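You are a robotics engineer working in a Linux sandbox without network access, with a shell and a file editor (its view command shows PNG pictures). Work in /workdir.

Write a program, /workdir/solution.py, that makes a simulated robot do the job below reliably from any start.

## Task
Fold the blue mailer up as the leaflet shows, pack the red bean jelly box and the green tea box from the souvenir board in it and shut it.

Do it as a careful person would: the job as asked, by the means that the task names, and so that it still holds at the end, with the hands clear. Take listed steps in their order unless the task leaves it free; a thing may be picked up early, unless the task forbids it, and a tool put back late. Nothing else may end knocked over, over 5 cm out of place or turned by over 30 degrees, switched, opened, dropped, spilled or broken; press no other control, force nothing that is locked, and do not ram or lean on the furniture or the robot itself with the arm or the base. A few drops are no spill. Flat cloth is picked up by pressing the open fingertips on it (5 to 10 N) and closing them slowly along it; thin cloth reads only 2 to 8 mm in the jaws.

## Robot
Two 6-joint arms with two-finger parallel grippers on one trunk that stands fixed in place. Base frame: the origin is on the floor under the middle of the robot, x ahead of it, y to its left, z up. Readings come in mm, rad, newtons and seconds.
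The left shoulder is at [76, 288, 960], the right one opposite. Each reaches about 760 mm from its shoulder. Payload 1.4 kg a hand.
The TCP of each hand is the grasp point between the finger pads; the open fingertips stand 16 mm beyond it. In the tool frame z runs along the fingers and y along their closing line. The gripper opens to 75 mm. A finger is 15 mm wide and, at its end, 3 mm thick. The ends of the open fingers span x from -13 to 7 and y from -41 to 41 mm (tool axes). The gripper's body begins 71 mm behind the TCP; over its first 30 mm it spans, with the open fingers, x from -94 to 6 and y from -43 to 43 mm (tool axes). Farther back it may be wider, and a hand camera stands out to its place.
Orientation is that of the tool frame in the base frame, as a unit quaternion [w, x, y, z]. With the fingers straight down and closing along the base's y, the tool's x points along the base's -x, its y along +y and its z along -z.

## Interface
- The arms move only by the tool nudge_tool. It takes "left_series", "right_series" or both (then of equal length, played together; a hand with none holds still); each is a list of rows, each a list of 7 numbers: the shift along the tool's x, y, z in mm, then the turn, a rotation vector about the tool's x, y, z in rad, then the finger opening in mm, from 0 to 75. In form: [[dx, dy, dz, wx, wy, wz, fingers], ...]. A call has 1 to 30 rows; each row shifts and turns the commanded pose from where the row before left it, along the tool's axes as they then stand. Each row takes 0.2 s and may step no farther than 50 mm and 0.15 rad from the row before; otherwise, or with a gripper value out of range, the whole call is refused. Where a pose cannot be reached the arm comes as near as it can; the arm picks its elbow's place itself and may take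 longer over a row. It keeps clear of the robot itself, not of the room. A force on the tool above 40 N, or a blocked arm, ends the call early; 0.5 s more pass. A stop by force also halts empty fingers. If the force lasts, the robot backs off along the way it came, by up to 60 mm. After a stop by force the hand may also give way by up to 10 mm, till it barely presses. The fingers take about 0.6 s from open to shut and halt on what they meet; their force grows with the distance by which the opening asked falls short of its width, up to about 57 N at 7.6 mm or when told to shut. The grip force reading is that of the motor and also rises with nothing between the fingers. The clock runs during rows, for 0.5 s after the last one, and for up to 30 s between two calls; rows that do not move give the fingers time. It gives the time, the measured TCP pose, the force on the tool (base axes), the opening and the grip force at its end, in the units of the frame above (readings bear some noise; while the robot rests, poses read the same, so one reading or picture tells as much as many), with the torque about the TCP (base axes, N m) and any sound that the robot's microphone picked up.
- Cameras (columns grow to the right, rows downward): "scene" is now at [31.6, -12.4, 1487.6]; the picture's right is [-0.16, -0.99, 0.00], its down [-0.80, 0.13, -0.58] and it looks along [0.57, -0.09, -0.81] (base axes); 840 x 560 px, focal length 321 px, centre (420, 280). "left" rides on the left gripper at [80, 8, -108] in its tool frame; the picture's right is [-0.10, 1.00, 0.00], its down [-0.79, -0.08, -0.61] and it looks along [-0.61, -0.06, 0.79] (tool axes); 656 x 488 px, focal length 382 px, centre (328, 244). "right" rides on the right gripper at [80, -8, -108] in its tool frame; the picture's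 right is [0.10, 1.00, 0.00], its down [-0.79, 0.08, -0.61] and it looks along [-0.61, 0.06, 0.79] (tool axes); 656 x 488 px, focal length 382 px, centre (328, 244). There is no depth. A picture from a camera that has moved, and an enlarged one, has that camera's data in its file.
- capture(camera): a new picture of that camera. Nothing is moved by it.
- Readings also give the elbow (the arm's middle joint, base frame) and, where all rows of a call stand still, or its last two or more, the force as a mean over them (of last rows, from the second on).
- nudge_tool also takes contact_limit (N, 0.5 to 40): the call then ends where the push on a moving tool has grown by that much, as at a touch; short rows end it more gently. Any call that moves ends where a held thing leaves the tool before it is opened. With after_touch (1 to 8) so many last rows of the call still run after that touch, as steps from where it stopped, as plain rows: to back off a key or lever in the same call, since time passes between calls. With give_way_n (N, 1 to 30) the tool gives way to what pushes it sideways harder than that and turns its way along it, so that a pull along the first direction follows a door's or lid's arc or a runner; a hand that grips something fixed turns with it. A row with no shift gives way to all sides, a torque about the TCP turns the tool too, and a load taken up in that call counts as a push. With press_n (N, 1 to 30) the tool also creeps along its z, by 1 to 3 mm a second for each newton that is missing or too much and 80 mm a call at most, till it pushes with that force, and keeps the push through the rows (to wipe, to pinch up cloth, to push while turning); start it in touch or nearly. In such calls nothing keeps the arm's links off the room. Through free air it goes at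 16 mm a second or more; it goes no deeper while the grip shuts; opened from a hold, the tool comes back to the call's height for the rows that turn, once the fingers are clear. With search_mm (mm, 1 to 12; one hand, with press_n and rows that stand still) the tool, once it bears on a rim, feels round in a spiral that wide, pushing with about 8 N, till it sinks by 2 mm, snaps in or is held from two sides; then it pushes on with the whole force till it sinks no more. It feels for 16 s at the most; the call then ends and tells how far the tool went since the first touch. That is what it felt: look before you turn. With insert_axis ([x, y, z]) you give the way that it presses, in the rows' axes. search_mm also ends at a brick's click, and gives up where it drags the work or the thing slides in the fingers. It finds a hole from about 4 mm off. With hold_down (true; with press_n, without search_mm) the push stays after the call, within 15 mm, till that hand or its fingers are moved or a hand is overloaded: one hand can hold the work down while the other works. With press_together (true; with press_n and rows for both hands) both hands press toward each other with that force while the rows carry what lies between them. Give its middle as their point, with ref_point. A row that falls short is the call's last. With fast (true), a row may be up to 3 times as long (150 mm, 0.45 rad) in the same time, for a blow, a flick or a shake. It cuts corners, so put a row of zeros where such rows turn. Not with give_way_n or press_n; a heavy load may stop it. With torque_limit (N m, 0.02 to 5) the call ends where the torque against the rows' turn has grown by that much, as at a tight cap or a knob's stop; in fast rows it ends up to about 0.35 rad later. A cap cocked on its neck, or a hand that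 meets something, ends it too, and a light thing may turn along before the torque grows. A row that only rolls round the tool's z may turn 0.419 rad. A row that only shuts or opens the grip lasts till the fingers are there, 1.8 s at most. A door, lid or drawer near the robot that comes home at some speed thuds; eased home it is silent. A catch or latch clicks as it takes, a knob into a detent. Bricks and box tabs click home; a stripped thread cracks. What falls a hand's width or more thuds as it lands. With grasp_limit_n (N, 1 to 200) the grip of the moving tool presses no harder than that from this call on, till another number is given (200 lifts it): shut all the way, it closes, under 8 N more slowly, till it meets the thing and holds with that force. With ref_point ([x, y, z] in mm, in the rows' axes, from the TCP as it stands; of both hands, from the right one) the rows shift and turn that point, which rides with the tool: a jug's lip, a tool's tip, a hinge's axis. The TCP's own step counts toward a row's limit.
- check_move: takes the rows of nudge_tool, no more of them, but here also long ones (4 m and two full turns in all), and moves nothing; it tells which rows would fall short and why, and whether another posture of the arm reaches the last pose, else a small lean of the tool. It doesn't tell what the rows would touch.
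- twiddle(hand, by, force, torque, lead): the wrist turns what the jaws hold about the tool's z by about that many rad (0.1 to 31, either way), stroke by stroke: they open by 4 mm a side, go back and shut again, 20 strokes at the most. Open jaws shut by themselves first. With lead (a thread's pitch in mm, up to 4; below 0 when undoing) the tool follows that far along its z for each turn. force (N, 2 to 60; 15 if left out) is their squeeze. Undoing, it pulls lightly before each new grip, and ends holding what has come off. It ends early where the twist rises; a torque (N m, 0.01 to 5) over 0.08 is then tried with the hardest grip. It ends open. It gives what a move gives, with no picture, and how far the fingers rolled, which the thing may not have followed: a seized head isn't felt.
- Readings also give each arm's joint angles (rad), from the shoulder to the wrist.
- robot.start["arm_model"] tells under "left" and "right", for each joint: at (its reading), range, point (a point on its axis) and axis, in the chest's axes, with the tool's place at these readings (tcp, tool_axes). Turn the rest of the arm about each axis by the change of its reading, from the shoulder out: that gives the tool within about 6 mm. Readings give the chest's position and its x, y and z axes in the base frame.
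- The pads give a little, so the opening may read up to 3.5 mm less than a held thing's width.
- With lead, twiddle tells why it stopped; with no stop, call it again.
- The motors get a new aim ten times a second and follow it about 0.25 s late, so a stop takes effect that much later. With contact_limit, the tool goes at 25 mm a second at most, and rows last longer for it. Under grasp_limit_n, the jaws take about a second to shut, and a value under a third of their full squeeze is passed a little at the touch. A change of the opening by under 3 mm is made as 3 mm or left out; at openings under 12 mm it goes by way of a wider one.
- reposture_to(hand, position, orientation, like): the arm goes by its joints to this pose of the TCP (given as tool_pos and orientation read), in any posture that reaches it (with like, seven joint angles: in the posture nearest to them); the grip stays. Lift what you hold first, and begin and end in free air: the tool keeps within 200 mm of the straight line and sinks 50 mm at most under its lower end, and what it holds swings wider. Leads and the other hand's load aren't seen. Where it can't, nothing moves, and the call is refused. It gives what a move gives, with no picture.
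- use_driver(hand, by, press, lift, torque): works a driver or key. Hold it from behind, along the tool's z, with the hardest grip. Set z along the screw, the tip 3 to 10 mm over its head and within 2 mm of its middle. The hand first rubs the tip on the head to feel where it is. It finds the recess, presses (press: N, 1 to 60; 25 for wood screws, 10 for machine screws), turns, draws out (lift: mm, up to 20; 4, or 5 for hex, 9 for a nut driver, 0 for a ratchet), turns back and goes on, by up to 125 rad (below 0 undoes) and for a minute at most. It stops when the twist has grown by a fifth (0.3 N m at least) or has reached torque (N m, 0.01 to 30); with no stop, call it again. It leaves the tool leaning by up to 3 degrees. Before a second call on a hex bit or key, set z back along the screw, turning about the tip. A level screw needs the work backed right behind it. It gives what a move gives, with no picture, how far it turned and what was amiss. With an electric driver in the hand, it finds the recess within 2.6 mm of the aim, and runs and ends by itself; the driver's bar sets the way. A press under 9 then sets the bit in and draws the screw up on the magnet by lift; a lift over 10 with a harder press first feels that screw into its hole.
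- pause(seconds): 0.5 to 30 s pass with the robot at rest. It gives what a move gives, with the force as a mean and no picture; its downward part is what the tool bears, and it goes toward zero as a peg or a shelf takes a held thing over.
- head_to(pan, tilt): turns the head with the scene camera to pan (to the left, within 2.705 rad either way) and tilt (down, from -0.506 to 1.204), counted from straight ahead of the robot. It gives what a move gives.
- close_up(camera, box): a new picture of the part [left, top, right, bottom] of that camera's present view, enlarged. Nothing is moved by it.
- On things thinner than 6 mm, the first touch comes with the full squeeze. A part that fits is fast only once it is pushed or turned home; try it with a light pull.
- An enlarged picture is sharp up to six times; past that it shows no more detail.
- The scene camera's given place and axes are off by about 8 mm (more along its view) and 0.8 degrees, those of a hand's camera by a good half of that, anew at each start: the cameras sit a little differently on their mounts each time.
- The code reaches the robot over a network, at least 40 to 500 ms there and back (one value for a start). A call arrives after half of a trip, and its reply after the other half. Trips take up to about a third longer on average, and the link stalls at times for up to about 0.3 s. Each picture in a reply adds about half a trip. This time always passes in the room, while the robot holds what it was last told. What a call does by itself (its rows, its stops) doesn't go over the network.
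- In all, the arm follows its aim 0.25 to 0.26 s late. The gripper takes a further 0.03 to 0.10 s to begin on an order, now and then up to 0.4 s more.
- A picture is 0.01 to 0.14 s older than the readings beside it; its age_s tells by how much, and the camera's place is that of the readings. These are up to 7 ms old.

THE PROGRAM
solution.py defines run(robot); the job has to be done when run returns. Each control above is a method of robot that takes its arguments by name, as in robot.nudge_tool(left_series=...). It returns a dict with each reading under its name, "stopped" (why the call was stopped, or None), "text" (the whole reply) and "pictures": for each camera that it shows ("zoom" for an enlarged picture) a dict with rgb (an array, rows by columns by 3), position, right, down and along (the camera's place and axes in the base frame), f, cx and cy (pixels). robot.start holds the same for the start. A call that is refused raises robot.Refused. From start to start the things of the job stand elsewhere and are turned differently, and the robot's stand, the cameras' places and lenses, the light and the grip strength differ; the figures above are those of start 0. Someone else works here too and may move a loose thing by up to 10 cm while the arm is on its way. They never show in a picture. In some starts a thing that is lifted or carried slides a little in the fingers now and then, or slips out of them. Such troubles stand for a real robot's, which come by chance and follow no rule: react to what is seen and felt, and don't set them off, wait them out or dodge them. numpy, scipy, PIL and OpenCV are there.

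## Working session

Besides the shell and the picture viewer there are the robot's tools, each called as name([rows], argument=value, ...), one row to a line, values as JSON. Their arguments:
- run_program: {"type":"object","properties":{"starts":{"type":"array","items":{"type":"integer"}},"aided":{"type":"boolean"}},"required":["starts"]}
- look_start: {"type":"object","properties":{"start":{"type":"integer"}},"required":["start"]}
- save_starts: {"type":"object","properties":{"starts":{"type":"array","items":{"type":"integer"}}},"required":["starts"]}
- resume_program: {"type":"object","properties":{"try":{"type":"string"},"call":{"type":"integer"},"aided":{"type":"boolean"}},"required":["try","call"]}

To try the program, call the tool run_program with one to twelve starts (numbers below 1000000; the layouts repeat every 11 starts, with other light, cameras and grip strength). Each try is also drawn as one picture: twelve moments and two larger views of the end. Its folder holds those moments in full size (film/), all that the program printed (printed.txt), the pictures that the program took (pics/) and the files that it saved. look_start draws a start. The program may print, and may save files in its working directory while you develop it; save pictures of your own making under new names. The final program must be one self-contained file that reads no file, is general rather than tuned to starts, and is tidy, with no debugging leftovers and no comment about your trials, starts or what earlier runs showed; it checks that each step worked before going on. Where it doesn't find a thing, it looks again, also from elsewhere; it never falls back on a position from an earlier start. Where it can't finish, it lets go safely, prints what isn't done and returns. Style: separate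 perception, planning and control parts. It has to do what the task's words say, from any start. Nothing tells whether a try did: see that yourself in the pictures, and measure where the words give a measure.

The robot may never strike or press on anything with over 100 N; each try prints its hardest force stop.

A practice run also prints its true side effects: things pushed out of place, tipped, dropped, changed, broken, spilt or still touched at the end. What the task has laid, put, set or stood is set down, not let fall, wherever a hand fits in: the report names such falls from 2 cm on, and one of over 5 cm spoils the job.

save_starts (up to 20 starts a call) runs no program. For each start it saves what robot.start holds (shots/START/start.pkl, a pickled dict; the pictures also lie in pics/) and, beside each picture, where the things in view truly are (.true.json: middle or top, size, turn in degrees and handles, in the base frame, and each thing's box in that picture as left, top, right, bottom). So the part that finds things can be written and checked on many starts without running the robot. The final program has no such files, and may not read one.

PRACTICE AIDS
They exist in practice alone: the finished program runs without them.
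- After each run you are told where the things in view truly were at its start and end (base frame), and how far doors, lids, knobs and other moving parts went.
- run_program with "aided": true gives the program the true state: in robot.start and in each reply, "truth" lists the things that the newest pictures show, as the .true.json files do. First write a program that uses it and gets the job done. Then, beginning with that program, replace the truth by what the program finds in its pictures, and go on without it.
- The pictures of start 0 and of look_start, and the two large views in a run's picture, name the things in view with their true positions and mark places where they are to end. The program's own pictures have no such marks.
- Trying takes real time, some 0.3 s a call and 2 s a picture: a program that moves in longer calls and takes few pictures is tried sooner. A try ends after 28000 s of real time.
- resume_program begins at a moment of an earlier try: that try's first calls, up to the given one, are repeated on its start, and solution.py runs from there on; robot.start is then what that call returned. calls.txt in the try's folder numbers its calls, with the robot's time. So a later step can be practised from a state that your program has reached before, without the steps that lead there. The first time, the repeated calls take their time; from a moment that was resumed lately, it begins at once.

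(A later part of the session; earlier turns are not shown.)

run_program(starts=[1], aided=true)

```text
start 1: the program crashed; ended at 34 s after 26 calls; force stops 0; side effects: none; picture: runs/019_start1/film.png
truly, at the start (base frame, mm): blue mailer middle [415.0, 178.0, 748.0], turned -67.0 degrees; red bean jelly box middle [588.0, -74.0, 762.0], turned -170.0 degrees; blue mailer inside top [418.0, 179.0, 749.0], turned -67.0 degrees; green tea box middle [604.0, -161.0, 762.0], turned -170.0 degrees; blue mailer left front ear middle [289.0, 249.0, 748.0], turned to -0.0 degrees (shut 90.0, open 0.0); blue mailer left outer wall middle [365.0, 294.0, 748.0], turned to -0.0 degrees (shut 90.0, open 0.0); blue mailer front wall middle [333.0, 143.0, 748.0], turned to 0.0 degrees (shut 90.0, open 0.0); blue mailer left wall top middle [351.0, 326.0, 748.0], turned to 0.0 degrees (shut 90.0, open 0.0); blue mailer left inner wall middle [337.0, 359.0, 748.0], turned to 0.0 degrees (shut 90.0, open 0.0); blue mailer left back ear middle [450.0, 318.0, 748.0], turned to 0.0 degrees (shut 90.0, open 0.0); blue mailer back wall middle [497.0, 213.0, 748.0], turned to -0.0 degrees (shut 90.0, open 0.0); blue mailer right front ear middle [380.0, 38.0, 748.0], turned to -0.0 degrees (shut 90.0, open 0.0); blue mailer right outer wall middle [465.0, 62.0, 748.0], turned to -0.0 degrees (shut 90.0, open 0.0); blue mailer left lid wing middle [535.0, 345.0, 748.0], turned to 0.0 degrees (shut 90.0, open 0.0); blue mailer right back ear middle [541.0, 107.0, 748.0], turned to 0.0 degrees (shut 90.0, open 0.0); blue mailer right wall top middle [479.0, 29.0, 748.0], turned to 0.0 degrees (shut 90.0, open 0.0)
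truly, at the end (base frame, mm): blue mailer middle [417.0, 170.0, 748.0], turned -66.0 degrees; red bean jelly box middle [588.0, -74.0, 762.0], turned -170.0 degrees; blue mailer inside top [420.0, 172.0, 750.0], turned -66.0 degrees; green tea box middle [604.0, -161.0, 762.0], turned -170.0 degrees; blue mailer left front ear middle [289.0, 239.0, 749.0], turned to 2.7 degrees (shut 90.0, open 0.0); blue mailer left wall top middle [350.0, 318.0, 748.0], turned to 0.0 degrees (shut 90.0, open 0.0); blue mailer left inner wall middle [335.0, 350.0, 748.0], turned to 0.0 degrees (shut 90.0, open 0.0); blue mailer left outer wall middle [365.0, 285.0, 748.0], turned to 0.0 degrees (shut 90.0, open 0.0); blue mailer front wall middle [336.0, 134.0, 748.0], turned to 0.0 degrees (shut 90.0, open 0.0); blue mailer left back ear middle [449.0, 311.0, 748.0], turned to 0.0 degrees (shut 90.0, open 0.0); blue mailer back wall middle [498.0, 207.0, 748.0], turned to -0.0 degrees (shut 90.0, open 0.0); blue mailer left lid wing middle [534.0, 340.0, 748.0], turned to 0.0 degrees (shut 90.0, open 0.0); blue mailer right front ear middle [384.0, 29.0, 748.0], turned to 0.0 degrees (shut 90.0, open 0.0); blue mailer right outer wall middle [469.0, 56.0, 748.0], turned to -0.0 degrees (shut 90.0, open 0.0); blue mailer lid middle [577.0, 243.0, 748.0], turned to 0.0 degrees (shut 90.0, open 0.0); blue mailer right back ear middle [544.0, 102.0, 748.0], turned to 0.0 degrees (shut 90.0, open 0.0)
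truly, parts that move: blue mailer left front ear turns from 90 (shut) to 0 (open) degrees: -0 at the start, -0 to 14.5 on the way, 2.7 at the end; blue mailer left outer wall turns from 90 (shut) to 0 (open) degrees: -0 at the start, -0 to -0 on the way, 0 at the end; blue mailer front wall turns from 90 (shut) to 0 (open) degrees: 0 at the start, 0 to 0 on the way, 0 at the end; blue mailer left wall top turns from 90 (shut) to 0 (open) degrees: 0 at the start, 0 to 0 on the way, 0 at the end; blue mailer left inner wall turns from 90 (shut) to 0 (open) degrees: 0 at the start, 0 to 0 on the way, 0 at the end; blue mailer left back ear turns from 90 (shut) to 0 (open) degrees: 0 at the start, 0 to 0 on the way, 0 at the end; blue mailer back wall turns from 90 (shut) to 0 (open) degrees: -0 at the start, -0 to -0 on the way, -0 at the end; blue mailer right front ear turns from 90 (shut) to 0 (open) degrees: -0 at the start, -0 to -0 on the way, 0 at the end
down in -3.7,0.8 out 58.2,-1.1 g=61.9/0.1 Fz=16.4 [0.0]
grip in -3.1,1.4 out 53.1,-0.5 g=56.2/1.4 Fz=13.6 [0.3]
lim in -0.4,1.4 out 53.2,0.7 g=53.6/8.2 Fz=13.6 [1.7]
lim in -0.1,1.2 out 53.5,0.9 g=53.6/8.1 Fz=14.1 [2.0]
2 in 0.1,1.4 out 53.5,4.7 g=53.5/7.8 Fz=13.9 [6.0]
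6 in -0.8,1.6 out 52.1,8.5 g=53.3/6.9 Fz=13.6 [10.2]
10 in -0.7,1.7 out 51.3,12.2 g=53.1/6.2 Fz=13.0 [14.5]
14 in 9.1,2.8 out 35.6,10.3 g=27.5/0.0 Fz=8.9 [0.4]
rel in -21.9,97.2 out 50.3,115.6 g=74.5/0.1 Fz=-3.1 [2.7]
Traceback (most recent call last):
  File "solution.py", line 672, in run
    a=pinch_turn(b,'left',true_M(),(-89.7,-85),(-1,0,0),(0,-1,0),max(a,32),a1,['left front ear','front wall'],deep=25)
  File "solution.py", line 659, in pinch_turn
    b.move({h:[Aim(T(a0,80).shifted(Z*30),16,NO_PUSH,TIP)]},by_joints=True); b.move({h:[Aim(T(a0,80)),Aim(T(a0,deep))]},step=12)
    ~~~~~~^^^^^^^^^^^^^^^^^^^^^^^^^^^^^^^^^^^^^^^^^^^^^^^^^^^^^^^^^^^^^^^^^
  File "solution.py", line 541, in move
    self._play({hand: rows + rows[-1:] * wait for hand, rows in track.items()}, **options)
    ~~~~~~~~~~^^^^^^^^^^^^^^^^^^^^^^^^^^^^^^^^^^^^^^^^^^^^^^^^^^^^^^^^^^^^^^^^^^^^^^^^^^^^
  File "solution.py", line 536, in _play
    raise Trouble("a move ended early: %s" % (reply["stopped"] or reply[short[0]]))
<run_path>.Trouble: a move ended early: row 20 (row 20: the arm would meet the robot's body; short by 3.0 mm and 0.052 rad)
```

```bash
cd /workdir && ls -la . src dev runs start0 start0/pics | head -150 && wc -l src/*.py dev/*.py
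```

```text
.:
total 76
drwxr-xr-x 10 agent agent  4096 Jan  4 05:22 .
drwxr-xr-x 22 root  root   4096 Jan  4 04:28 ..
drwxr-xr-x  2 agent agent  4096 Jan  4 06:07 __pycache__
drwxr-xr-x  2 agent agent  4096 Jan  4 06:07 dev
drwxr-xr-x  2 agent agent  4096 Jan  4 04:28 pics
drwxr-xr-x 22 agent agent  4096 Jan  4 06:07 runs
drwxr-xr-x 13 agent agent  4096 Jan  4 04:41 shots
-rw-r--r--  1 agent agent 32738 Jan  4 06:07 solution.py
drwxr-xr-x  2 agent agent  4096 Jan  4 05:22 src
drwxr-xr-x  3 agent agent  4096 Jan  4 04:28 start0
drwxr-xr-x  2 agent agent  4096 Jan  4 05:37 tmp

dev:
total 124
drwxr-xr-x  2 agent agent 4096 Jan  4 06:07 .
drwxr-xr-x 10 agent agent 4096 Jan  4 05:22 ..
-rw-r--r--  1 agent agent 2874 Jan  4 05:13 cal1.py
-rw-r--r--  1 agent agent 1499 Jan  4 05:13 cal2.py
-rw-r--r--  1 agent agent 2477 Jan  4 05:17 cal3.py
-rw-r--r--  1 agent agent  469 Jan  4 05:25 cal_0.pkl
-rw-r--r--  1 agent agent  469 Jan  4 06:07 cal_1.pkl
-rw-r--r--  1 agent agent 2649 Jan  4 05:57 calx.py
-rw-r--r--  1 agent agent 2006 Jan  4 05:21 dbg.py
-rw-r--r--  1 agent agent  731 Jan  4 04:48 e1.py
-rw-r--r--  1 agent agent 1542 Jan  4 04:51 e2.py
-rw-r--r--  1 agent agent 1500 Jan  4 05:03 e3.py
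-rw-r--r--  1 agent agent 1239 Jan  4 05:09 e4.py
-rw-r--r--  1 agent agent   69 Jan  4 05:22 e5.py
-rw-r--r--  1 agent agent 1414 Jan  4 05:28 e6.py
-rw-r--r--  1 agent agent 1487 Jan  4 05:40 e7.py
-rw-r--r--  1 agent agent 2075 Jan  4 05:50 e8.py
-rw-r--r--  1 agent agent 3094 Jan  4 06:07 e9.py
-rw-r--r--  1 agent agent  994 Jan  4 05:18 fr1.py
-rw-r--r--  1 agent agent 5209 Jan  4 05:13 geo.py
-rw-r--r--  1 agent agent  657 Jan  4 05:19 kp.py
-rwxr-xr-x  1 agent agent  242 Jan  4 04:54 last.sh
-rw-r--r--  1 agent agent 7555 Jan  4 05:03 lib0.py
-rwxr-xr-x  1 agent agent  119 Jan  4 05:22 mk.sh
-rw-r--r--  1 agent agent  643 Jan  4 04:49 mont.py
-rw-r--r--  1 agent agent  168 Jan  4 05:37 off.py
-rw-r--r--  1 agent agent 1509 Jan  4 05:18 tip1.py
-rw-r--r--  1 agent agent  781 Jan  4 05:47 top.py
-rw-r--r--  1 agent agent  947 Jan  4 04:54 util.py

runs:
total 88
drwxr-xr-x 22 agent agent 4096 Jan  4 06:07 .
drwxr-xr-x 10 agent agent 4096 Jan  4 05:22 ..
drwxr-xr-x  4 agent agent 4096 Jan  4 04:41 002_start0
drwxr-xr-x  4 agent agent 4096 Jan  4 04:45 003_start3
drwxr-xr-x  4 agent agent 4096 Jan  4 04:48 004_start3
drwxr-xr-x  4 agent agent 4096 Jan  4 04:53 005_start0
drwxr-xr-x  4 agent agent 4096 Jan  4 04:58 006_start0
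drwxr-xr-x  4 agent agent 4096 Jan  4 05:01 007_start0
drwxr-xr-x  4 agent agent 4096 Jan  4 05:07 008_start0
drwxr-xr-x  4 agent agent 4096 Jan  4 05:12 009_start0
drwxr-xr-x  4 agent agent 4096 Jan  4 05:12 009_start3
drwxr-xr-x  4 agent agent 4096 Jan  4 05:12 009_start4
drwxr-xr-x  4 agent agent 4096 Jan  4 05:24 010_start0
drwxr-xr-x  4 agent agent 4096 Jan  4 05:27 011_start0
drwxr-xr-x  4 agent agent 4096 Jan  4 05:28 012_start0
drwxr-xr-x  4 agent agent 4096 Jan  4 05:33 013_start0
drwxr-xr-x  4 agent agent 4096 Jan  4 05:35 014_start0
drwxr-xr-x  4 agent agent 4096 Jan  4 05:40 015_start0
drwxr-xr-x  4 agent agent 4096 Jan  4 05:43 016_start0
drwxr-xr-x  4 agent agent 4096 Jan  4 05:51 017_start1
drwxr-xr-x  4 agent agent 4096 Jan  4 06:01 018_start1
drwxr-xr-x  4 agent agent 4096 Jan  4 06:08 019_start1

src:
total 40
drwxr-xr-x  2 agent agent 4096 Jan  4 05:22 .
drwxr-xr-x 10 agent agent 4096 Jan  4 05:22 ..
-rw-r--r--  1 agent agent 2150 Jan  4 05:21 10_geometry.py
-rw-r--r--  1 agent agent 3889 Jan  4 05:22 20_mailer.py
-rw-r--r--  1 agent agent 5552 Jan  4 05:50 30_arm.py
-rw-r--r--  1 agent agent 6862 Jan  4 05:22 40_vision.py
-rw-r--r--  1 agent agent 6536 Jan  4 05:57 50_control.py

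start0:
total 12
drwxr-xr-x  3 agent agent 4096 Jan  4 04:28 .
drwxr-xr-x 10 agent agent 4096 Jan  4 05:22 ..
drwxr-xr-x  2 agent agent 4096 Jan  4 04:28 pics

start0/pics:
total 1616
drwxr-xr-x 2 agent agent   4096 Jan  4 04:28 .
drwxr-xr-x 3 agent agent   4096 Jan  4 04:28 ..
-rw-r--r-- 1 agent agent    194 Jan  1  1970 000_left.json
-rw-r--r-- 1 agent agent 432006 Jan  1  1970 000_left.png
-rw-r--r-- 1 agent agent    197 Jan  1  1970 000_right.json
-rw-r--r-- 1 agent agent 476140 Jan  1  1970 000_right.png
-rw-r--r-- 1 agent agent    195 Jan  1  1970 000_scene.json
-rw-r--r-- 1 agent agent 720816 Jan  1  1970 000_scene.png
   81 src/10_geometry.py
   78 src/20_mailer.py
  112 src/30_arm.py
  144 src/40_vision.py
  137 src/50_control.py
   42 dev/cal1.py
   23 dev/cal2.py
   32 dev/cal3.py
   44 dev/calx.py
   32 dev/dbg.py
   17 dev/e1.py
   26 dev/e2.py
   21 dev/e3.py
   22 dev/e4.py
    2 dev/e5.py
   21 dev/e6.py
   22 dev/e7.py
   30 dev/e8.py
   44 dev/e9.py
   19 dev/fr1.py
   83 dev/geo.py
   12 dev/kp.py
  126 dev/lib0.py
   11 dev/mont.py
    3 dev/off.py
   21 dev/tip1.py
   12 dev/top.py
   16 dev/util.py
 1233 total
```

```bash
cd /workdir && cat src/10_geometry.py src/20_mailer.py src/30_arm.py
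```

```text
import math
from collections import namedtuple

import cv2
import numpy as np
from scipy.spatial.transform import Rotation

# ---------------------------------------------------------------------------
# Geometry (millimetres; angles in degrees unless they are joint angles)
# ---------------------------------------------------------------------------
X, Y, Z = np.eye(3)
HANDS = ("left", "right")


class Trouble(Exception):
    """A step cannot be done."""


def unit(v):
    v = np.asarray(v, float)
    return v / math.sqrt(v @ v)


def cross(a, b):
    return np.array([a[1] * b[2] - a[2] * b[1], a[2] * b[0] - a[0] * b[2], a[0] * b[1] - a[1] * b[0]])


def from_rotvec(v):
    return cv2.Rodrigues(np.asarray(v, float))[0]


def to_rotvec(R):
    return Rotation.from_matrix(R).as_rotvec()


def turn(axis, degrees):
    return from_rotvec(unit(axis) * math.radians(degrees))


def axes_from(z, x=None, y=None):
    """Axes with the given z whose x (or y) is nearest to the given direction."""
    z = unit(z)
    if x is None:
        x = cross(y, z)
    x = unit(x - z * np.dot(x, z))
    return np.column_stack([x, cross(z, x), z])


class Frame:
    """A rigid placement: origin p and axes R."""

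    def __init__(self, p=(0, 0, 0), R=np.eye(3)):
        self.p, self.R = np.asarray(p, float), R

    def __call__(self, points):
        return np.asarray(points, float) @ self.R.T + self.p

    def __matmul__(self, other):
        return Frame(self(other.p), self.R @ other.R)

    def local(self, points):
        return (np.asarray(points, float) - self.p) @ self.R

    def inverse(self):
        return Frame(-self.p @ self.R, self.R.T)

    def shifted(self, by):
        return Frame(self.p + by, self.R)

    def turned(self, R, about):
        return Frame(about + R @ (self.p - about), R @ self.R)

    def towards(self, other, share):
        return Frame(self.p + (other.p - self.p) * share, self.R @ from_rotvec(to_rotvec(self.R.T @ other.R) * share))


def placed(point, R, at):
    """The frame with axes R whose own point `at` lies on `point`."""
    return Frame(np.asarray(point, float) - R @ np.asarray(at, float), R)


# ---------------------------------------------------------------------------
# The mailer's cut. Its frame: origin on the table under the middle of the
# floor panel, y towards the lid. Side +1 is the right one (x > 0).
# ---------------------------------------------------------------------------
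CARD = 3.0
SIDES = (1, -1)
SUFFIX = {1: "R", -1: "L"}
Panel = namedtuple("Panel", "parent hinge outward outline")


def _cut():
    def mirrored(points):
        return [(-x, y) for x, y in points][::-1]

    corner = [(56 + 22 * math.cos(a), 269 + 22 * math.sin(a)) for a in np.linspace(0, math.pi / 2, 5)]
    notch = [(-11 * math.cos(a), -122 + 11 * math.sin(a)) for a in np.linspace(0, math.pi, 7)]
    ear = [(90.5, 60), (139, 60), (142.7, 64), (142.7, 104), (118, 118), (90.5, 120)]
    wing = [(83, 125), (93, 127), (103, 131.5), (113, 139.5), (124, 151.5), (138.4, 171), (138.4, 206), (83, 225.5)]
    cut = {
        "floor": Panel(None, (0, 0), (0, 1), [(-93.4, -56.5), (93.4, -56.5), (93.4, 56.5), (-93.4, 56.5)]),
        "front": Panel("floor", (0, -56.5), (0, -1), [(-90.5, -122), *notch, (90.5, -122), (90.5, -56.5), (-90.5, -56.5)]),
        "back": Panel("floor", (0, 56.5), (0, 1), [(-90.5, 56.5), (90.5, 56.5), (90.5, 122), (-90.5, 122)]),
        "lid": Panel("back", (0, 121.5), (0, 1), [(-83, 122), (83, 122), (83, 232.3), (-83, 232.3)]),
        "tuck": Panel("lid", (0, 231), (0, 1), [(-78, 232.3), (78, 232.3), *corner, *mirrored(corner)]),
    }
    for side in SIDES:
        s = SUFFIX[side]
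        for name, parent, hinge, outline in (
                ("fear", "front", 89.7, [(x, -y) for x, y in ear][::-1]),
                ("bear", "back", 89.7, ear),
                ("outer", "floor", 93.4, [(93.4, -58), (159, -58), (159, 58), (93.4, 58)]),
                ("top", "outer" + s, 158.2, [(159, -54.2), (164.9, -54), (164.9, 54), (159, 54.2)]),
                ("inner", "top" + s, 164.9, [(164.9, -54), (228.5, -51.2), (228.5, 51.2), (164.9, 54)]),
                ("wing", "lid", 82, wing)):
            cut[name + s] = Panel(parent, (side * hinge, 0), (side, 0), outline if side > 0 else mirrored(outline))
    return cut


PANELS = _cut()
NAMES = list(PANELS)
SLOTS = [[(side * 86.4 + dx, y + dy) for dx, dy in ((-2.3, -12), (-2.3, 12), (2.3, 12), (2.3, -12))]
         for side in SIDES for y in (30, -30)]


def inside(outline, points):
    a = np.asarray(outline, float)[:, None]
    b = np.roll(a, -1, 0)
    x, y = points[None, :, 0], points[None, :, 1]
    crossing = (b[..., 0] - a[..., 0]) * (y - a[..., 1]) / (b[..., 1] - a[..., 1] + 1e-12) + a[..., 0]
    return (((a[..., 1] > y) != (b[..., 1] > y)) & (x < crossing)).sum(0) % 2 == 1


def _edge_samples(step=5.0):
    """Rows of: panel, x, y, outward normal x, y, whether another panel joins there."""
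    rows = []
    for k, (name, panel) in enumerate(PANELS.items()):
        for ring in [panel.outline] + (SLOTS if name == "floor" else []):
            for a, b in zip(np.array(ring), np.roll(ring, -1, 0)):
                count = max(1, round(np.linalg.norm(b - a) / step))
                normal = unit([b[1] - a[1], a[0] - b[0]])
                points = a + np.outer((np.arange(count) + 0.5) / count, b - a)
                joined = np.any([inside(p.outline, points + 0.8 * normal) for p in PANELS.values()], 0)
                rows += [(k, *p, *normal, j and ring is panel.outline) for p, j in zip(points, joined)]
    return np.array(rows)


EDGES = _edge_samples()


def fold(angles):
    """Each panel's placement in the mailer's frame; a panel's own z is 0 in the middle of the card."""
    frames = {"floor": Frame([0, 0, CARD / 2])}
    for name, panel in list(PANELS.items())[1:]:
        R = turn([panel.outward[1], -panel.outward[0], 0], angles.get(name, 0))
        frames[name] = frames[panel.parent] @ Frame().turned(R, np.array([*panel.hinge, 0]))
    return frames


# ---------------------------------------------------------------------------
# Arm model
# ---------------------------------------------------------------------------
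class Arm:
    """Kinematics of one arm, as read and as it truly stands.

    Joints: azimuth, shoulder, elbow, wrist pitch, wrist yaw, roll (rad).
    """

    LINKS = (20.0, 264.0, 252.3, 73.9)
    FOREARM_BEND = -0.2401
    WRIST_TO_TCP = np.array([44.1, 0, 166.3])
    LOW = np.array([-2.5, -1.53, 0.27, -1.53, -1.53, -2.05])
    HIGH = np.array([2.5, 2.05, 3.05, 1.53, 1.53, 2.05])
    STIFFNESS = np.array([80, 80, 80, 30, 15, 15.0])               # N m / rad
    FRICTION = np.radians([0.22, 0.72, 0.6, 0.42, 0.44, 0.4])      # how far a joint trails its command
    BACKLASH = np.radians([0.14, 0.02, 0.01, 0.02, 0.02, 0.08])
    FLEX = np.radians([0, 0.06, 0.05, 0.45, 0.7, 0])               # per N m of weight
    # Spread of the errors: joint zeros, foot shift, foot tilt, camera shift, camera turn.
    ERROR_SPREAD = np.r_[np.radians([1, 1.5, 1.5, 3, 2, 2]), 8, 5, 5, np.radians([0.6, 0.8]),
                         5, 4, 6, np.radians([0.4, 0.4, 0.3])]

    def __init__(self, hand):
        self.hand = hand
        self.side = 1 if hand == "left" else -1
        self.foot = np.array([60.0, 300 * self.side, 960])
        self.errors = np.zeros(len(self.ERROR_SPREAD))

    def joints(self, reply):
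        j, s = reply[self.hand + "_joint angles"], self.side
        return np.array([-s * j[0], j[1], j[3], j[4], s * (j[5] - math.pi / 2), -s * j[6]])

    def chain(self, q):
        """The tool's frame, and a point on each joint's axis with that axis."""
        out = np.array([math.cos(q[0]), math.sin(q[0]), 0])
        across = np.array([-out[1], out[0], 0])

        def way(angle):
            return math.cos(angle) * Z + math.sin(angle) * out

        pitch = q[1] + q[2] + q[3]
        shoulder = self.foot + self.LINKS[0] * out
        elbow = shoulder + self.LINKS[1] * way(q[1])
        knuckle = elbow + self.LINKS[2] * way(q[1] + q[2] + self.FOREARM_BEND)
        wrist = knuckle + self.LINKS[3] * way(pitch)
        normal = way(pitch - math.pi / 2)
        z = way(pitch) * math.cos(q[4]) + across * math.sin(q[4])
        x = -normal * math.cos(q[5]) - cross(z, normal) * math.sin(q[5])
        R = np.column_stack([x, cross(z, x), z])
        return (Frame(wrist + R @ self.WRIST_TO_TCP, R), np.array([self.foot, shoulder, elbow, knuckle, wrist, wrist]),
                np.array([Z, across, across, across, normal, z]))

    def read_pose(self, q):
        return self.chain(q)[0]

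    def solve_read(self, pose):
        """Joint angles for a pose as read, and their margin to the limits (below 0: out of reach)."""
        l0, l1, l2, l3 = self.LINKS
        w = pose.p - pose.R @ self.WRIST_TO_TCP - self.foot
        azimuth = math.atan2(w[1], w[0])
        out = np.array([math.cos(azimuth), math.sin(azimuth), 0])
        x, z = pose.R[:, 0], pose.R[:, 2]
        yaw = math.asin(max(-1, min(1, z[1] * out[0] - z[0] * out[1])))
        pitch = math.atan2(z @ out, z[2])
        pitch += 2 * math.pi * (pitch < -0.5)
        r, h = w @ out - l0 - l3 * math.sin(pitch), w[2] - l3 * math.cos(pitch)
        span = math.hypot(r, h)
        bend = math.acos(max(-1, min(1, (span * span - l1 * l1 - l2 * l2) / (2 * l1 * l2))))
        shoulder = math.atan2(r, h) - math.atan2(l2 * math.sin(bend), l1 + l2 * math.cos(bend))
        elbow = bend - self.FOREARM_BEND
        normal = math.sin(pitch) * Z - math.cos(pitch) * out
        q = np.array([azimuth, shoulder, elbow, pitch - shoulder - elbow, yaw,
                      math.atan2(-cross(z, normal) @ x, -normal @ x)])
        return q, float(min((q - self.LOW).min(), (self.HIGH - q).min()) - max(0, span - l1 - l2) / 100)

    def weight_torques(self, q):
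        tool, points, axes = self.chain(q)
        masses = ((1, 1.2, (points[1] + points[2]) / 2), (2, 1.0, (points[2] + points[3]) / 2),
                  (3, 0.45, (points[3] + points[4]) / 2), (4, 0.4, points[4]), (5, 0.7, points[4] + 70 * tool.R[:, 2]))
        torques = np.zeros(6)
        for last, kg, centre in masses:
            lever = centre - points
            torques[:last + 1] += (9.81e-3 * kg * (lever[:, 0] * axes[:, 1] - lever[:, 1] * axes[:, 0]))[:last + 1]
        return torques

    def push_torques(self, q, force, at):
        """Joint torques (N m) with which the tool's point `at` exerts this force."""
        tool, points, axes = self.chain(q)
        return np.cross(axes, tool(at) - points) @ force / 1000

    def _foot_error(self):
        e = self.errors
        return Frame().turned(from_rotvec([e[9], e[10], 0]), self.foot).shifted(e[6:9])

    def give(self, q, heading):
        """How far the links stand from the motors' readings; heading is each joint's last way of moving."""
        return self.FLEX * self.weight_torques(q) - self.BACKLASH * heading

    def true_pose(self, q, give):
        return self._foot_error() @ self.read_pose(q + self.errors[:6] + give)

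    def true_camera(self, q, give, mount):
        e = self.errors
        return self.true_pose(q, give) @ Frame(mount.p + e[11:14], from_rotvec(e[14:17]) @ mount.R)

    def solve(self, pose):
        """Joint readings at which the tool truly stands at a pose, and their margin to the limits."""
        q, margin = self.solve_read(self._foot_error().inverse() @ pose)
        q = q - self.errors[:6] - self.FLEX * self.weight_torques(q)
        return q, min(margin, (q - self.LOW).min(), (self.HIGH - q).min())
```

```bash
cd /workdir && cat src/40_vision.py src/50_control.py
```

```text
# ---------------------------------------------------------------------------
# Perception
# ---------------------------------------------------------------------------
class Picture:
    def __init__(self, shot):
        self.rgb = cv2.GaussianBlur(shot["rgb"].astype(np.float32), (0, 0), 0.8)
        axes = Rotation.from_matrix(np.column_stack([shot["right"], shot["down"], shot["along"]])).as_matrix()
        self.camera = Frame(shot["position"], axes)
        self.f = shot["f"]
        self.centre = np.array([shot["cx"], shot["cy"]]) - 0.5
        self.hidden = np.zeros(self.rgb.shape[:2], np.uint8)

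    def project(self, points, camera=None):
        d = (camera or self.camera).local(points)
        return self.centre + self.f * d[..., :2] / np.maximum(d[..., 2:], 1)

    def shows(self, uv):
        h, w = self.hidden.shape
        within = (uv[..., 0] > 1) & (uv[..., 0] < w - 2) & (uv[..., 1] > 1) & (uv[..., 1] < h - 2)
        return within & (sample(self.hidden, uv) == 0)

    def hide(self, hulls, grow):
        mask = np.zeros_like(self.hidden)
        for hull in hulls:
            if self.camera.local(hull)[:, 2].max() > 1:
                cv2.fillConvexPoly(mask, cv2.convexHull(self.project(hull).round().astype(np.int32)), 255)
        self.hidden |= cv2.dilate(mask, np.ones((2 * grow + 1, 2 * grow + 1), np.uint8))


def sample(image, uv):
    flat = uv.reshape(len(uv), -1, 2).astype(np.float32)
    values = cv2.remap(image, flat, None, cv2.INTER_LINEAR, borderMode=cv2.BORDER_REPLICATE)
    return values.reshape(uv.shape[:-1] + image.shape[2:])


def blueness(rgb):
    return (rgb[..., 2] - rgb[..., 0]) / (rgb[..., 2] + rgb[..., 0] + 20)


def hand_hulls(opening):
    """Convex pieces of the gripper, in the tool's frame."""
    cuts = [(16, -6, 6, 2.5), (-14, -33, 6.5, 7.5), (-42, -58, 7, 20), (-58, -94, 7, 29), (-80, -94, 7, 29)]
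    hulls = [np.array([(x, side * (opening / 2 + y), z) for z, x0, x1, thick in pair for x in (x0, x1) for y in (0, thick)])
             for side in SIDES for pair in zip(cuts, cuts[1:])]
    return hulls + [np.array([(x, y, z) for x in (-94, 7) for y in (-47, 47) for z in (-71, -100)], float)]


def find_edges(picture, uv, normals, reach, level):
    """How far along each normal (pixels) the blue card ends, and where such an end was found."""
    s = np.arange(-reach - 4, reach + 2.01, 0.5)
    lines = uv[:, None] + normals[:, None] * s[None, :, None]
    rgb, seen = sample(picture.rgb, lines), picture.shows(lines)
    blue, total = rgb[..., 2] - rgb[..., 0], rgb[..., 2] + rgb[..., 0] + 20
    step = blue[:, 6:-6] - blue[:, 10:-2]
    drop = step / total[:, :-12]
    good = (blue[:, :-12] / total[:, :-12] > level - 0.12) & seen[:, :-12] & seen[:, 12:] & seen[:, 8:-4] & (drop > 0.04)
    good[:, 1:-1] &= (step[:, 1:-1] >= step[:, :-2]) & (step[:, 1:-1] >= step[:, 2:])
    good[:, [0, -1]] = False
    s = s[8:-4]
    best = np.clip(np.argmax(good * np.minimum(drop, 0.12) * (1 - 0.6 * np.abs(s) / reach), 1), 1, len(s) - 2)
    rows = np.arange(len(best))
    a, b, c = step[rows, best - 1], step[rows, best], step[rows, best + 1]
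    return s[best] + 0.25 * np.clip((a - c) / np.minimum(a - 2 * b + c, -1e-6), -2, 2), good[rows, best]


def nudged(camera, x):
    """The camera shifted by x[:3] and turned by x[3:] / 300 about a point as far ahead as its fingertips."""
    return camera.turned(from_rotvec(x[3:] / 300), camera([0, 0, 130])).shifted(x[:3])


def nudge_between(a, b):
    return np.r_[b([0, 0, 130]) - a([0, 0, 130]), 300 * to_rotvec(b.R @ a.R.T)]


def register_blank(picture, camera, reaches, spread):
    """Fits the camera's frame (given in the mailer's) to the flat blank's outline.

    Returns that frame, the information matrix of the fit and the share of the visible outline that was found.
    """
    edges = EDGES[EDGES[:, 5] == 0]
    points = np.c_[edges[:, 1:3], np.full(len(edges), CARD)]
    outward = np.c_[edges[:, 3:5], np.zeros(len(edges))]
    grid = picture.project([(x, y, CARD) for x in range(-80, 81, 10) for y in range(-110, 220, 10)], camera)
    grid = grid[picture.shows(grid)]
    if len(grid) < 20:
        return camera, np.zeros((6, 6)), 0
    level = np.median(blueness(sample(picture.rgb, grid)))
    prior = np.diag(1 / np.repeat(spread, 3) ** 2)
    x = np.zeros(6)
    for reach in reaches:
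        now = nudged(camera, x)
        uv = picture.project(points, now)
        along = picture.project(points + np.cross(Z, outward), now) - uv
        normals = along[:, ::-1] * [-1, 1] / (np.linalg.norm(along, axis=1, keepdims=True) + 1e-9)
        normals *= np.sign(((picture.project(points + outward, now) - uv) * normals).sum(1, keepdims=True))
        offset, found = find_edges(picture, uv, normals, reach, level)
        visible = picture.shows(uv) & (now.local(points)[:, 2] > 30)
        found &= now.local(points)[:, 2] > 30
        target = (uv + normals * offset[:, None])[found]

        def misfit(x):
            return ((picture.project(points[found], nudged(camera, x)) - target) * normals[found]).sum(1)

        for _ in range(3):
            r = misfit(x)
            J = np.array([(misfit(x + 0.1 * d) - r) / 0.1 for d in np.eye(6)]).T
            weight = (1 + (4 * r / reach) ** 2) ** -1.5 / (3 * (reach / 4) ** 2)
            information = J.T @ (J * weight[:, None])
            x -= np.linalg.solve(information + prior, J.T @ (weight * r) + prior @ x)
    return nudged(camera, x), information, (np.abs(r) < 1.5).sum() / max(visible.sum(), 40)


Sighting = namedtuple("Sighting", "hand q give mount camera information")


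def gauss_newton(misfit, x, rounds):
    for _ in range(rounds):
        r = misfit(x)
        J = np.array([(misfit(x + 0.01 * d) - r) / 0.01 for d in np.eye(len(x))]).T
        x = x - np.linalg.solve(J.T @ J, J.T @ r)
    return x


def calibrate(arms, sightings, guess, spread):
    """Finds both arms' errors and the blank's frame from hand pictures of the blank; returns that frame."""
    count = len(Arm.ERROR_SPREAD)
    weights = [np.linalg.cholesky(np.linalg.inv(np.linalg.inv(s.information + 1e-4 * np.eye(6)) + 0.3 * np.eye(6))).T
               for s in sightings]

    def apply(u):
        for k, arm in enumerate(arms.values()):
            arm.errors = u[4 + k * count:4 + (k + 1) * count] * Arm.ERROR_SPREAD
        return Frame(guess.p + u[:3] * spread[:3], turn(Z, u[3] * spread[3]) @ guess.R)

    def misfit(u):
        into_blank = apply(u).inverse()
        parts = [w @ nudge_between(s.camera, into_blank @ arms[s.hand].true_camera(s.q, s.give, s.mount))
                 for s, w in zip(sightings, weights)]
        return np.concatenate([r / (1 + r @ r / 40) ** 0.25 for r in parts] + [u])

    start = np.concatenate([np.zeros(4)] + [arm.errors / Arm.ERROR_SPREAD for arm in arms.values()])
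    return apply(gauss_newton(misfit, start, 3))


# ---------------------------------------------------------------------------
# Control
# ---------------------------------------------------------------------------
TIP = np.array([0, 0, 16.0])
NO_PUSH = np.zeros(3)

# Where the tool should truly be, its opening, and the force that its point `at` should exert (None: as before).
Aim = namedtuple("Aim", "pose grip push at", defaults=(None, None, None, None))


class Drive:
    """Turns aims of one hand into rows, leading each soft joint by its friction and by the wanted push."""

    def __init__(self, arm, reply):
        self.arm = arm
        self.grip = float(np.clip(reply[arm.hand + "_grip_width"], 0, 75))
        self.anchor(reply)

    def anchor(self, reply):
        self.q = self.arm.joints(reply)
        self.command = self.q.copy()
        self.heading = np.zeros(6)
        self.trim = np.zeros(6)
        self.push, self.at = NO_PUSH, TIP

    @property
    def pose(self):
        return self.arm.true_pose(self.q, self.arm.give(self.q, 0))

    def lead(self, q, grip, push, at):
        """The joint command under which the arm comes to q and exerts the push."""
        arm = self.arm
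        self.heading = np.clip(self.heading + (q - self.q) / 0.002, -1, 1)
        self.q, self.grip, self.push, self.at = q, grip, push, at
        return q + (arm.FRICTION + arm.BACKLASH) * self.heading + self.trim + arm.push_torques(q, push, at) / arm.STIFFNESS

    def rows_needed(self, command):
        step = self.arm.read_pose(self.command).inverse() @ self.arm.read_pose(command)
        return max(1, math.ceil(np.linalg.norm(step.p) / 46), math.ceil(np.linalg.norm(to_rotvec(step.R)) / 0.14))

    def rows_to(self, command, count):
        poses = [self.arm.read_pose(q) for q in np.linspace(self.command, command, count + 1)]
        self.command = command
        steps = [a.inverse() @ b for a, b in zip(poses, poses[1:])]
        return [[*step.p, *to_rotvec(step.R), self.grip] for step in steps]


class Body:
    """Moves the arms to true poses and keeps the latest readings."""

    def __init__(self, robot):
        self.robot = robot
        self.reply = robot.start
        self.arms = {hand: Arm(hand) for hand in HANDS}
        self.drives = {hand: Drive(self.arms[hand], robot.start) for hand in HANDS}

    def note(self, reply):
        if "left_joint angles" in reply:
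            self.reply = reply
        return reply

    def joints(self, hand):
        return self.arms[hand].joints(self.reply)

    def give(self, hand):
        q = self.joints(hand)
        return self.arms[hand].give(q, np.tanh((self.drives[hand].command - q) / 0.003))

    def pose(self, hand):
        return self.arms[hand].true_pose(self.joints(hand), self.give(hand))

    def opening(self, hand):
        return self.reply[hand + "_grip_width"]

    def _solve(self, hand, pose):
        q, margin = self.arms[hand].solve(pose)
        if margin < 0.01:
            raise Trouble("a pose is out of the %s arm's reach" % hand)
        return q

    def _track(self, aims, step, by_joints):
        """Per hand, the joint angles, opening and push of each row; the hands pass their aims together."""
        state = {hand: Aim(d.pose, d.grip, d.push, d.at) for hand, d in self.drives.items() if hand in aims}
        track = {hand: [] for hand in aims}
        for k in range(max(map(len, aims.values()))):
            legs = {}
            for hand, old in state.items():
                new = aims[hand][min(k, len(aims[hand]) - 1)]
                state[hand] = Aim(*(a if b is None else b for a, b in zip(old, new)))
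                legs[hand] = (old, state[hand])
            ends = {hand: [self.arms[hand].solve(a.pose)[0], self._solve(hand, b.pose)] for hand, (a, b) in legs.items()}
            count = 1
            for hand, (a, b) in legs.items():
                length = max(np.linalg.norm(b.pose.p - a.pose.p), 300 * np.linalg.norm(to_rotvec(a.pose.R.T @ b.pose.R)))
                if by_joints:
                    way = [self.arms[hand].read_pose(q) for q in np.linspace(*ends[hand], 9)]
                    length = 8 * max(max(np.linalg.norm(u.p - v.p), 300 * np.linalg.norm(to_rotvec(u.R.T @ v.R)))
                                     for u, v in zip(way, way[1:]))
                count = max(count, math.ceil(length / step), math.ceil(np.linalg.norm(np.subtract(b.push, a.push)) / 4))
            for share in np.arange(1, count + 1) / count:
                for hand, (a, b) in legs.items():
                    q0, q1 = ends[hand]
                    q = q0 + (q1 - q0) * share if by_joints else self._solve(hand, a.pose.towards(b.pose, share))
                    track[hand].append((q, b.grip, a.push + np.subtract(b.push, a.push) * share, b.at))
        return track

    def _play(self, track, **options):
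        rows = {hand: [] for hand in track}
        for states in zip(*track.values()):
            commands = {hand: self.drives[hand].lead(*state) for hand, state in zip(track, states)}
            count = max(self.drives[hand].rows_needed(command) for hand, command in commands.items())
            for hand, command in commands.items():
                rows[hand] += self.drives[hand].rows_to(command, count)
        for first in range(0, max(map(len, rows.values())), 30):
            series = {hand + "_series": rows[hand][first:first + 30] for hand in rows}
            reply = self.note(self.robot.nudge_tool(**series, **options))
            short = [key for key in reply if "out of reach" in key]
            if reply["stopped"] or short:
                for hand in track:
                    self.drives[hand].anchor(reply)
                raise Trouble("a move ended early: %s" % (reply["stopped"] or reply[short[0]]))

    def move(self, aims, step=25, wait=0, by_joints=False, **options):
        """Takes each hand through its list of aims, at most `step` mm a row, then rests for `wait` rows."""
        track = self._track(aims, step, by_joints)
        self._play({hand: rows + rows[-1:] * wait for hand, rows in track.items()}, **options)

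    def settle(self, *hands):
        """In free air, takes out what the joints still lack."""
        for _ in range(2):
            for hand in hands:
                drive = self.drives[hand]
                lack = drive.q + drive.arm.BACKLASH * drive.heading - self.joints(hand)
                drive.trim = np.clip(drive.trim + lack, -0.02, 0.02)
            self._play({hand: [(d.q, d.grip, d.push, d.at)] for hand, d in self.drives.items() if hand in hands})
```

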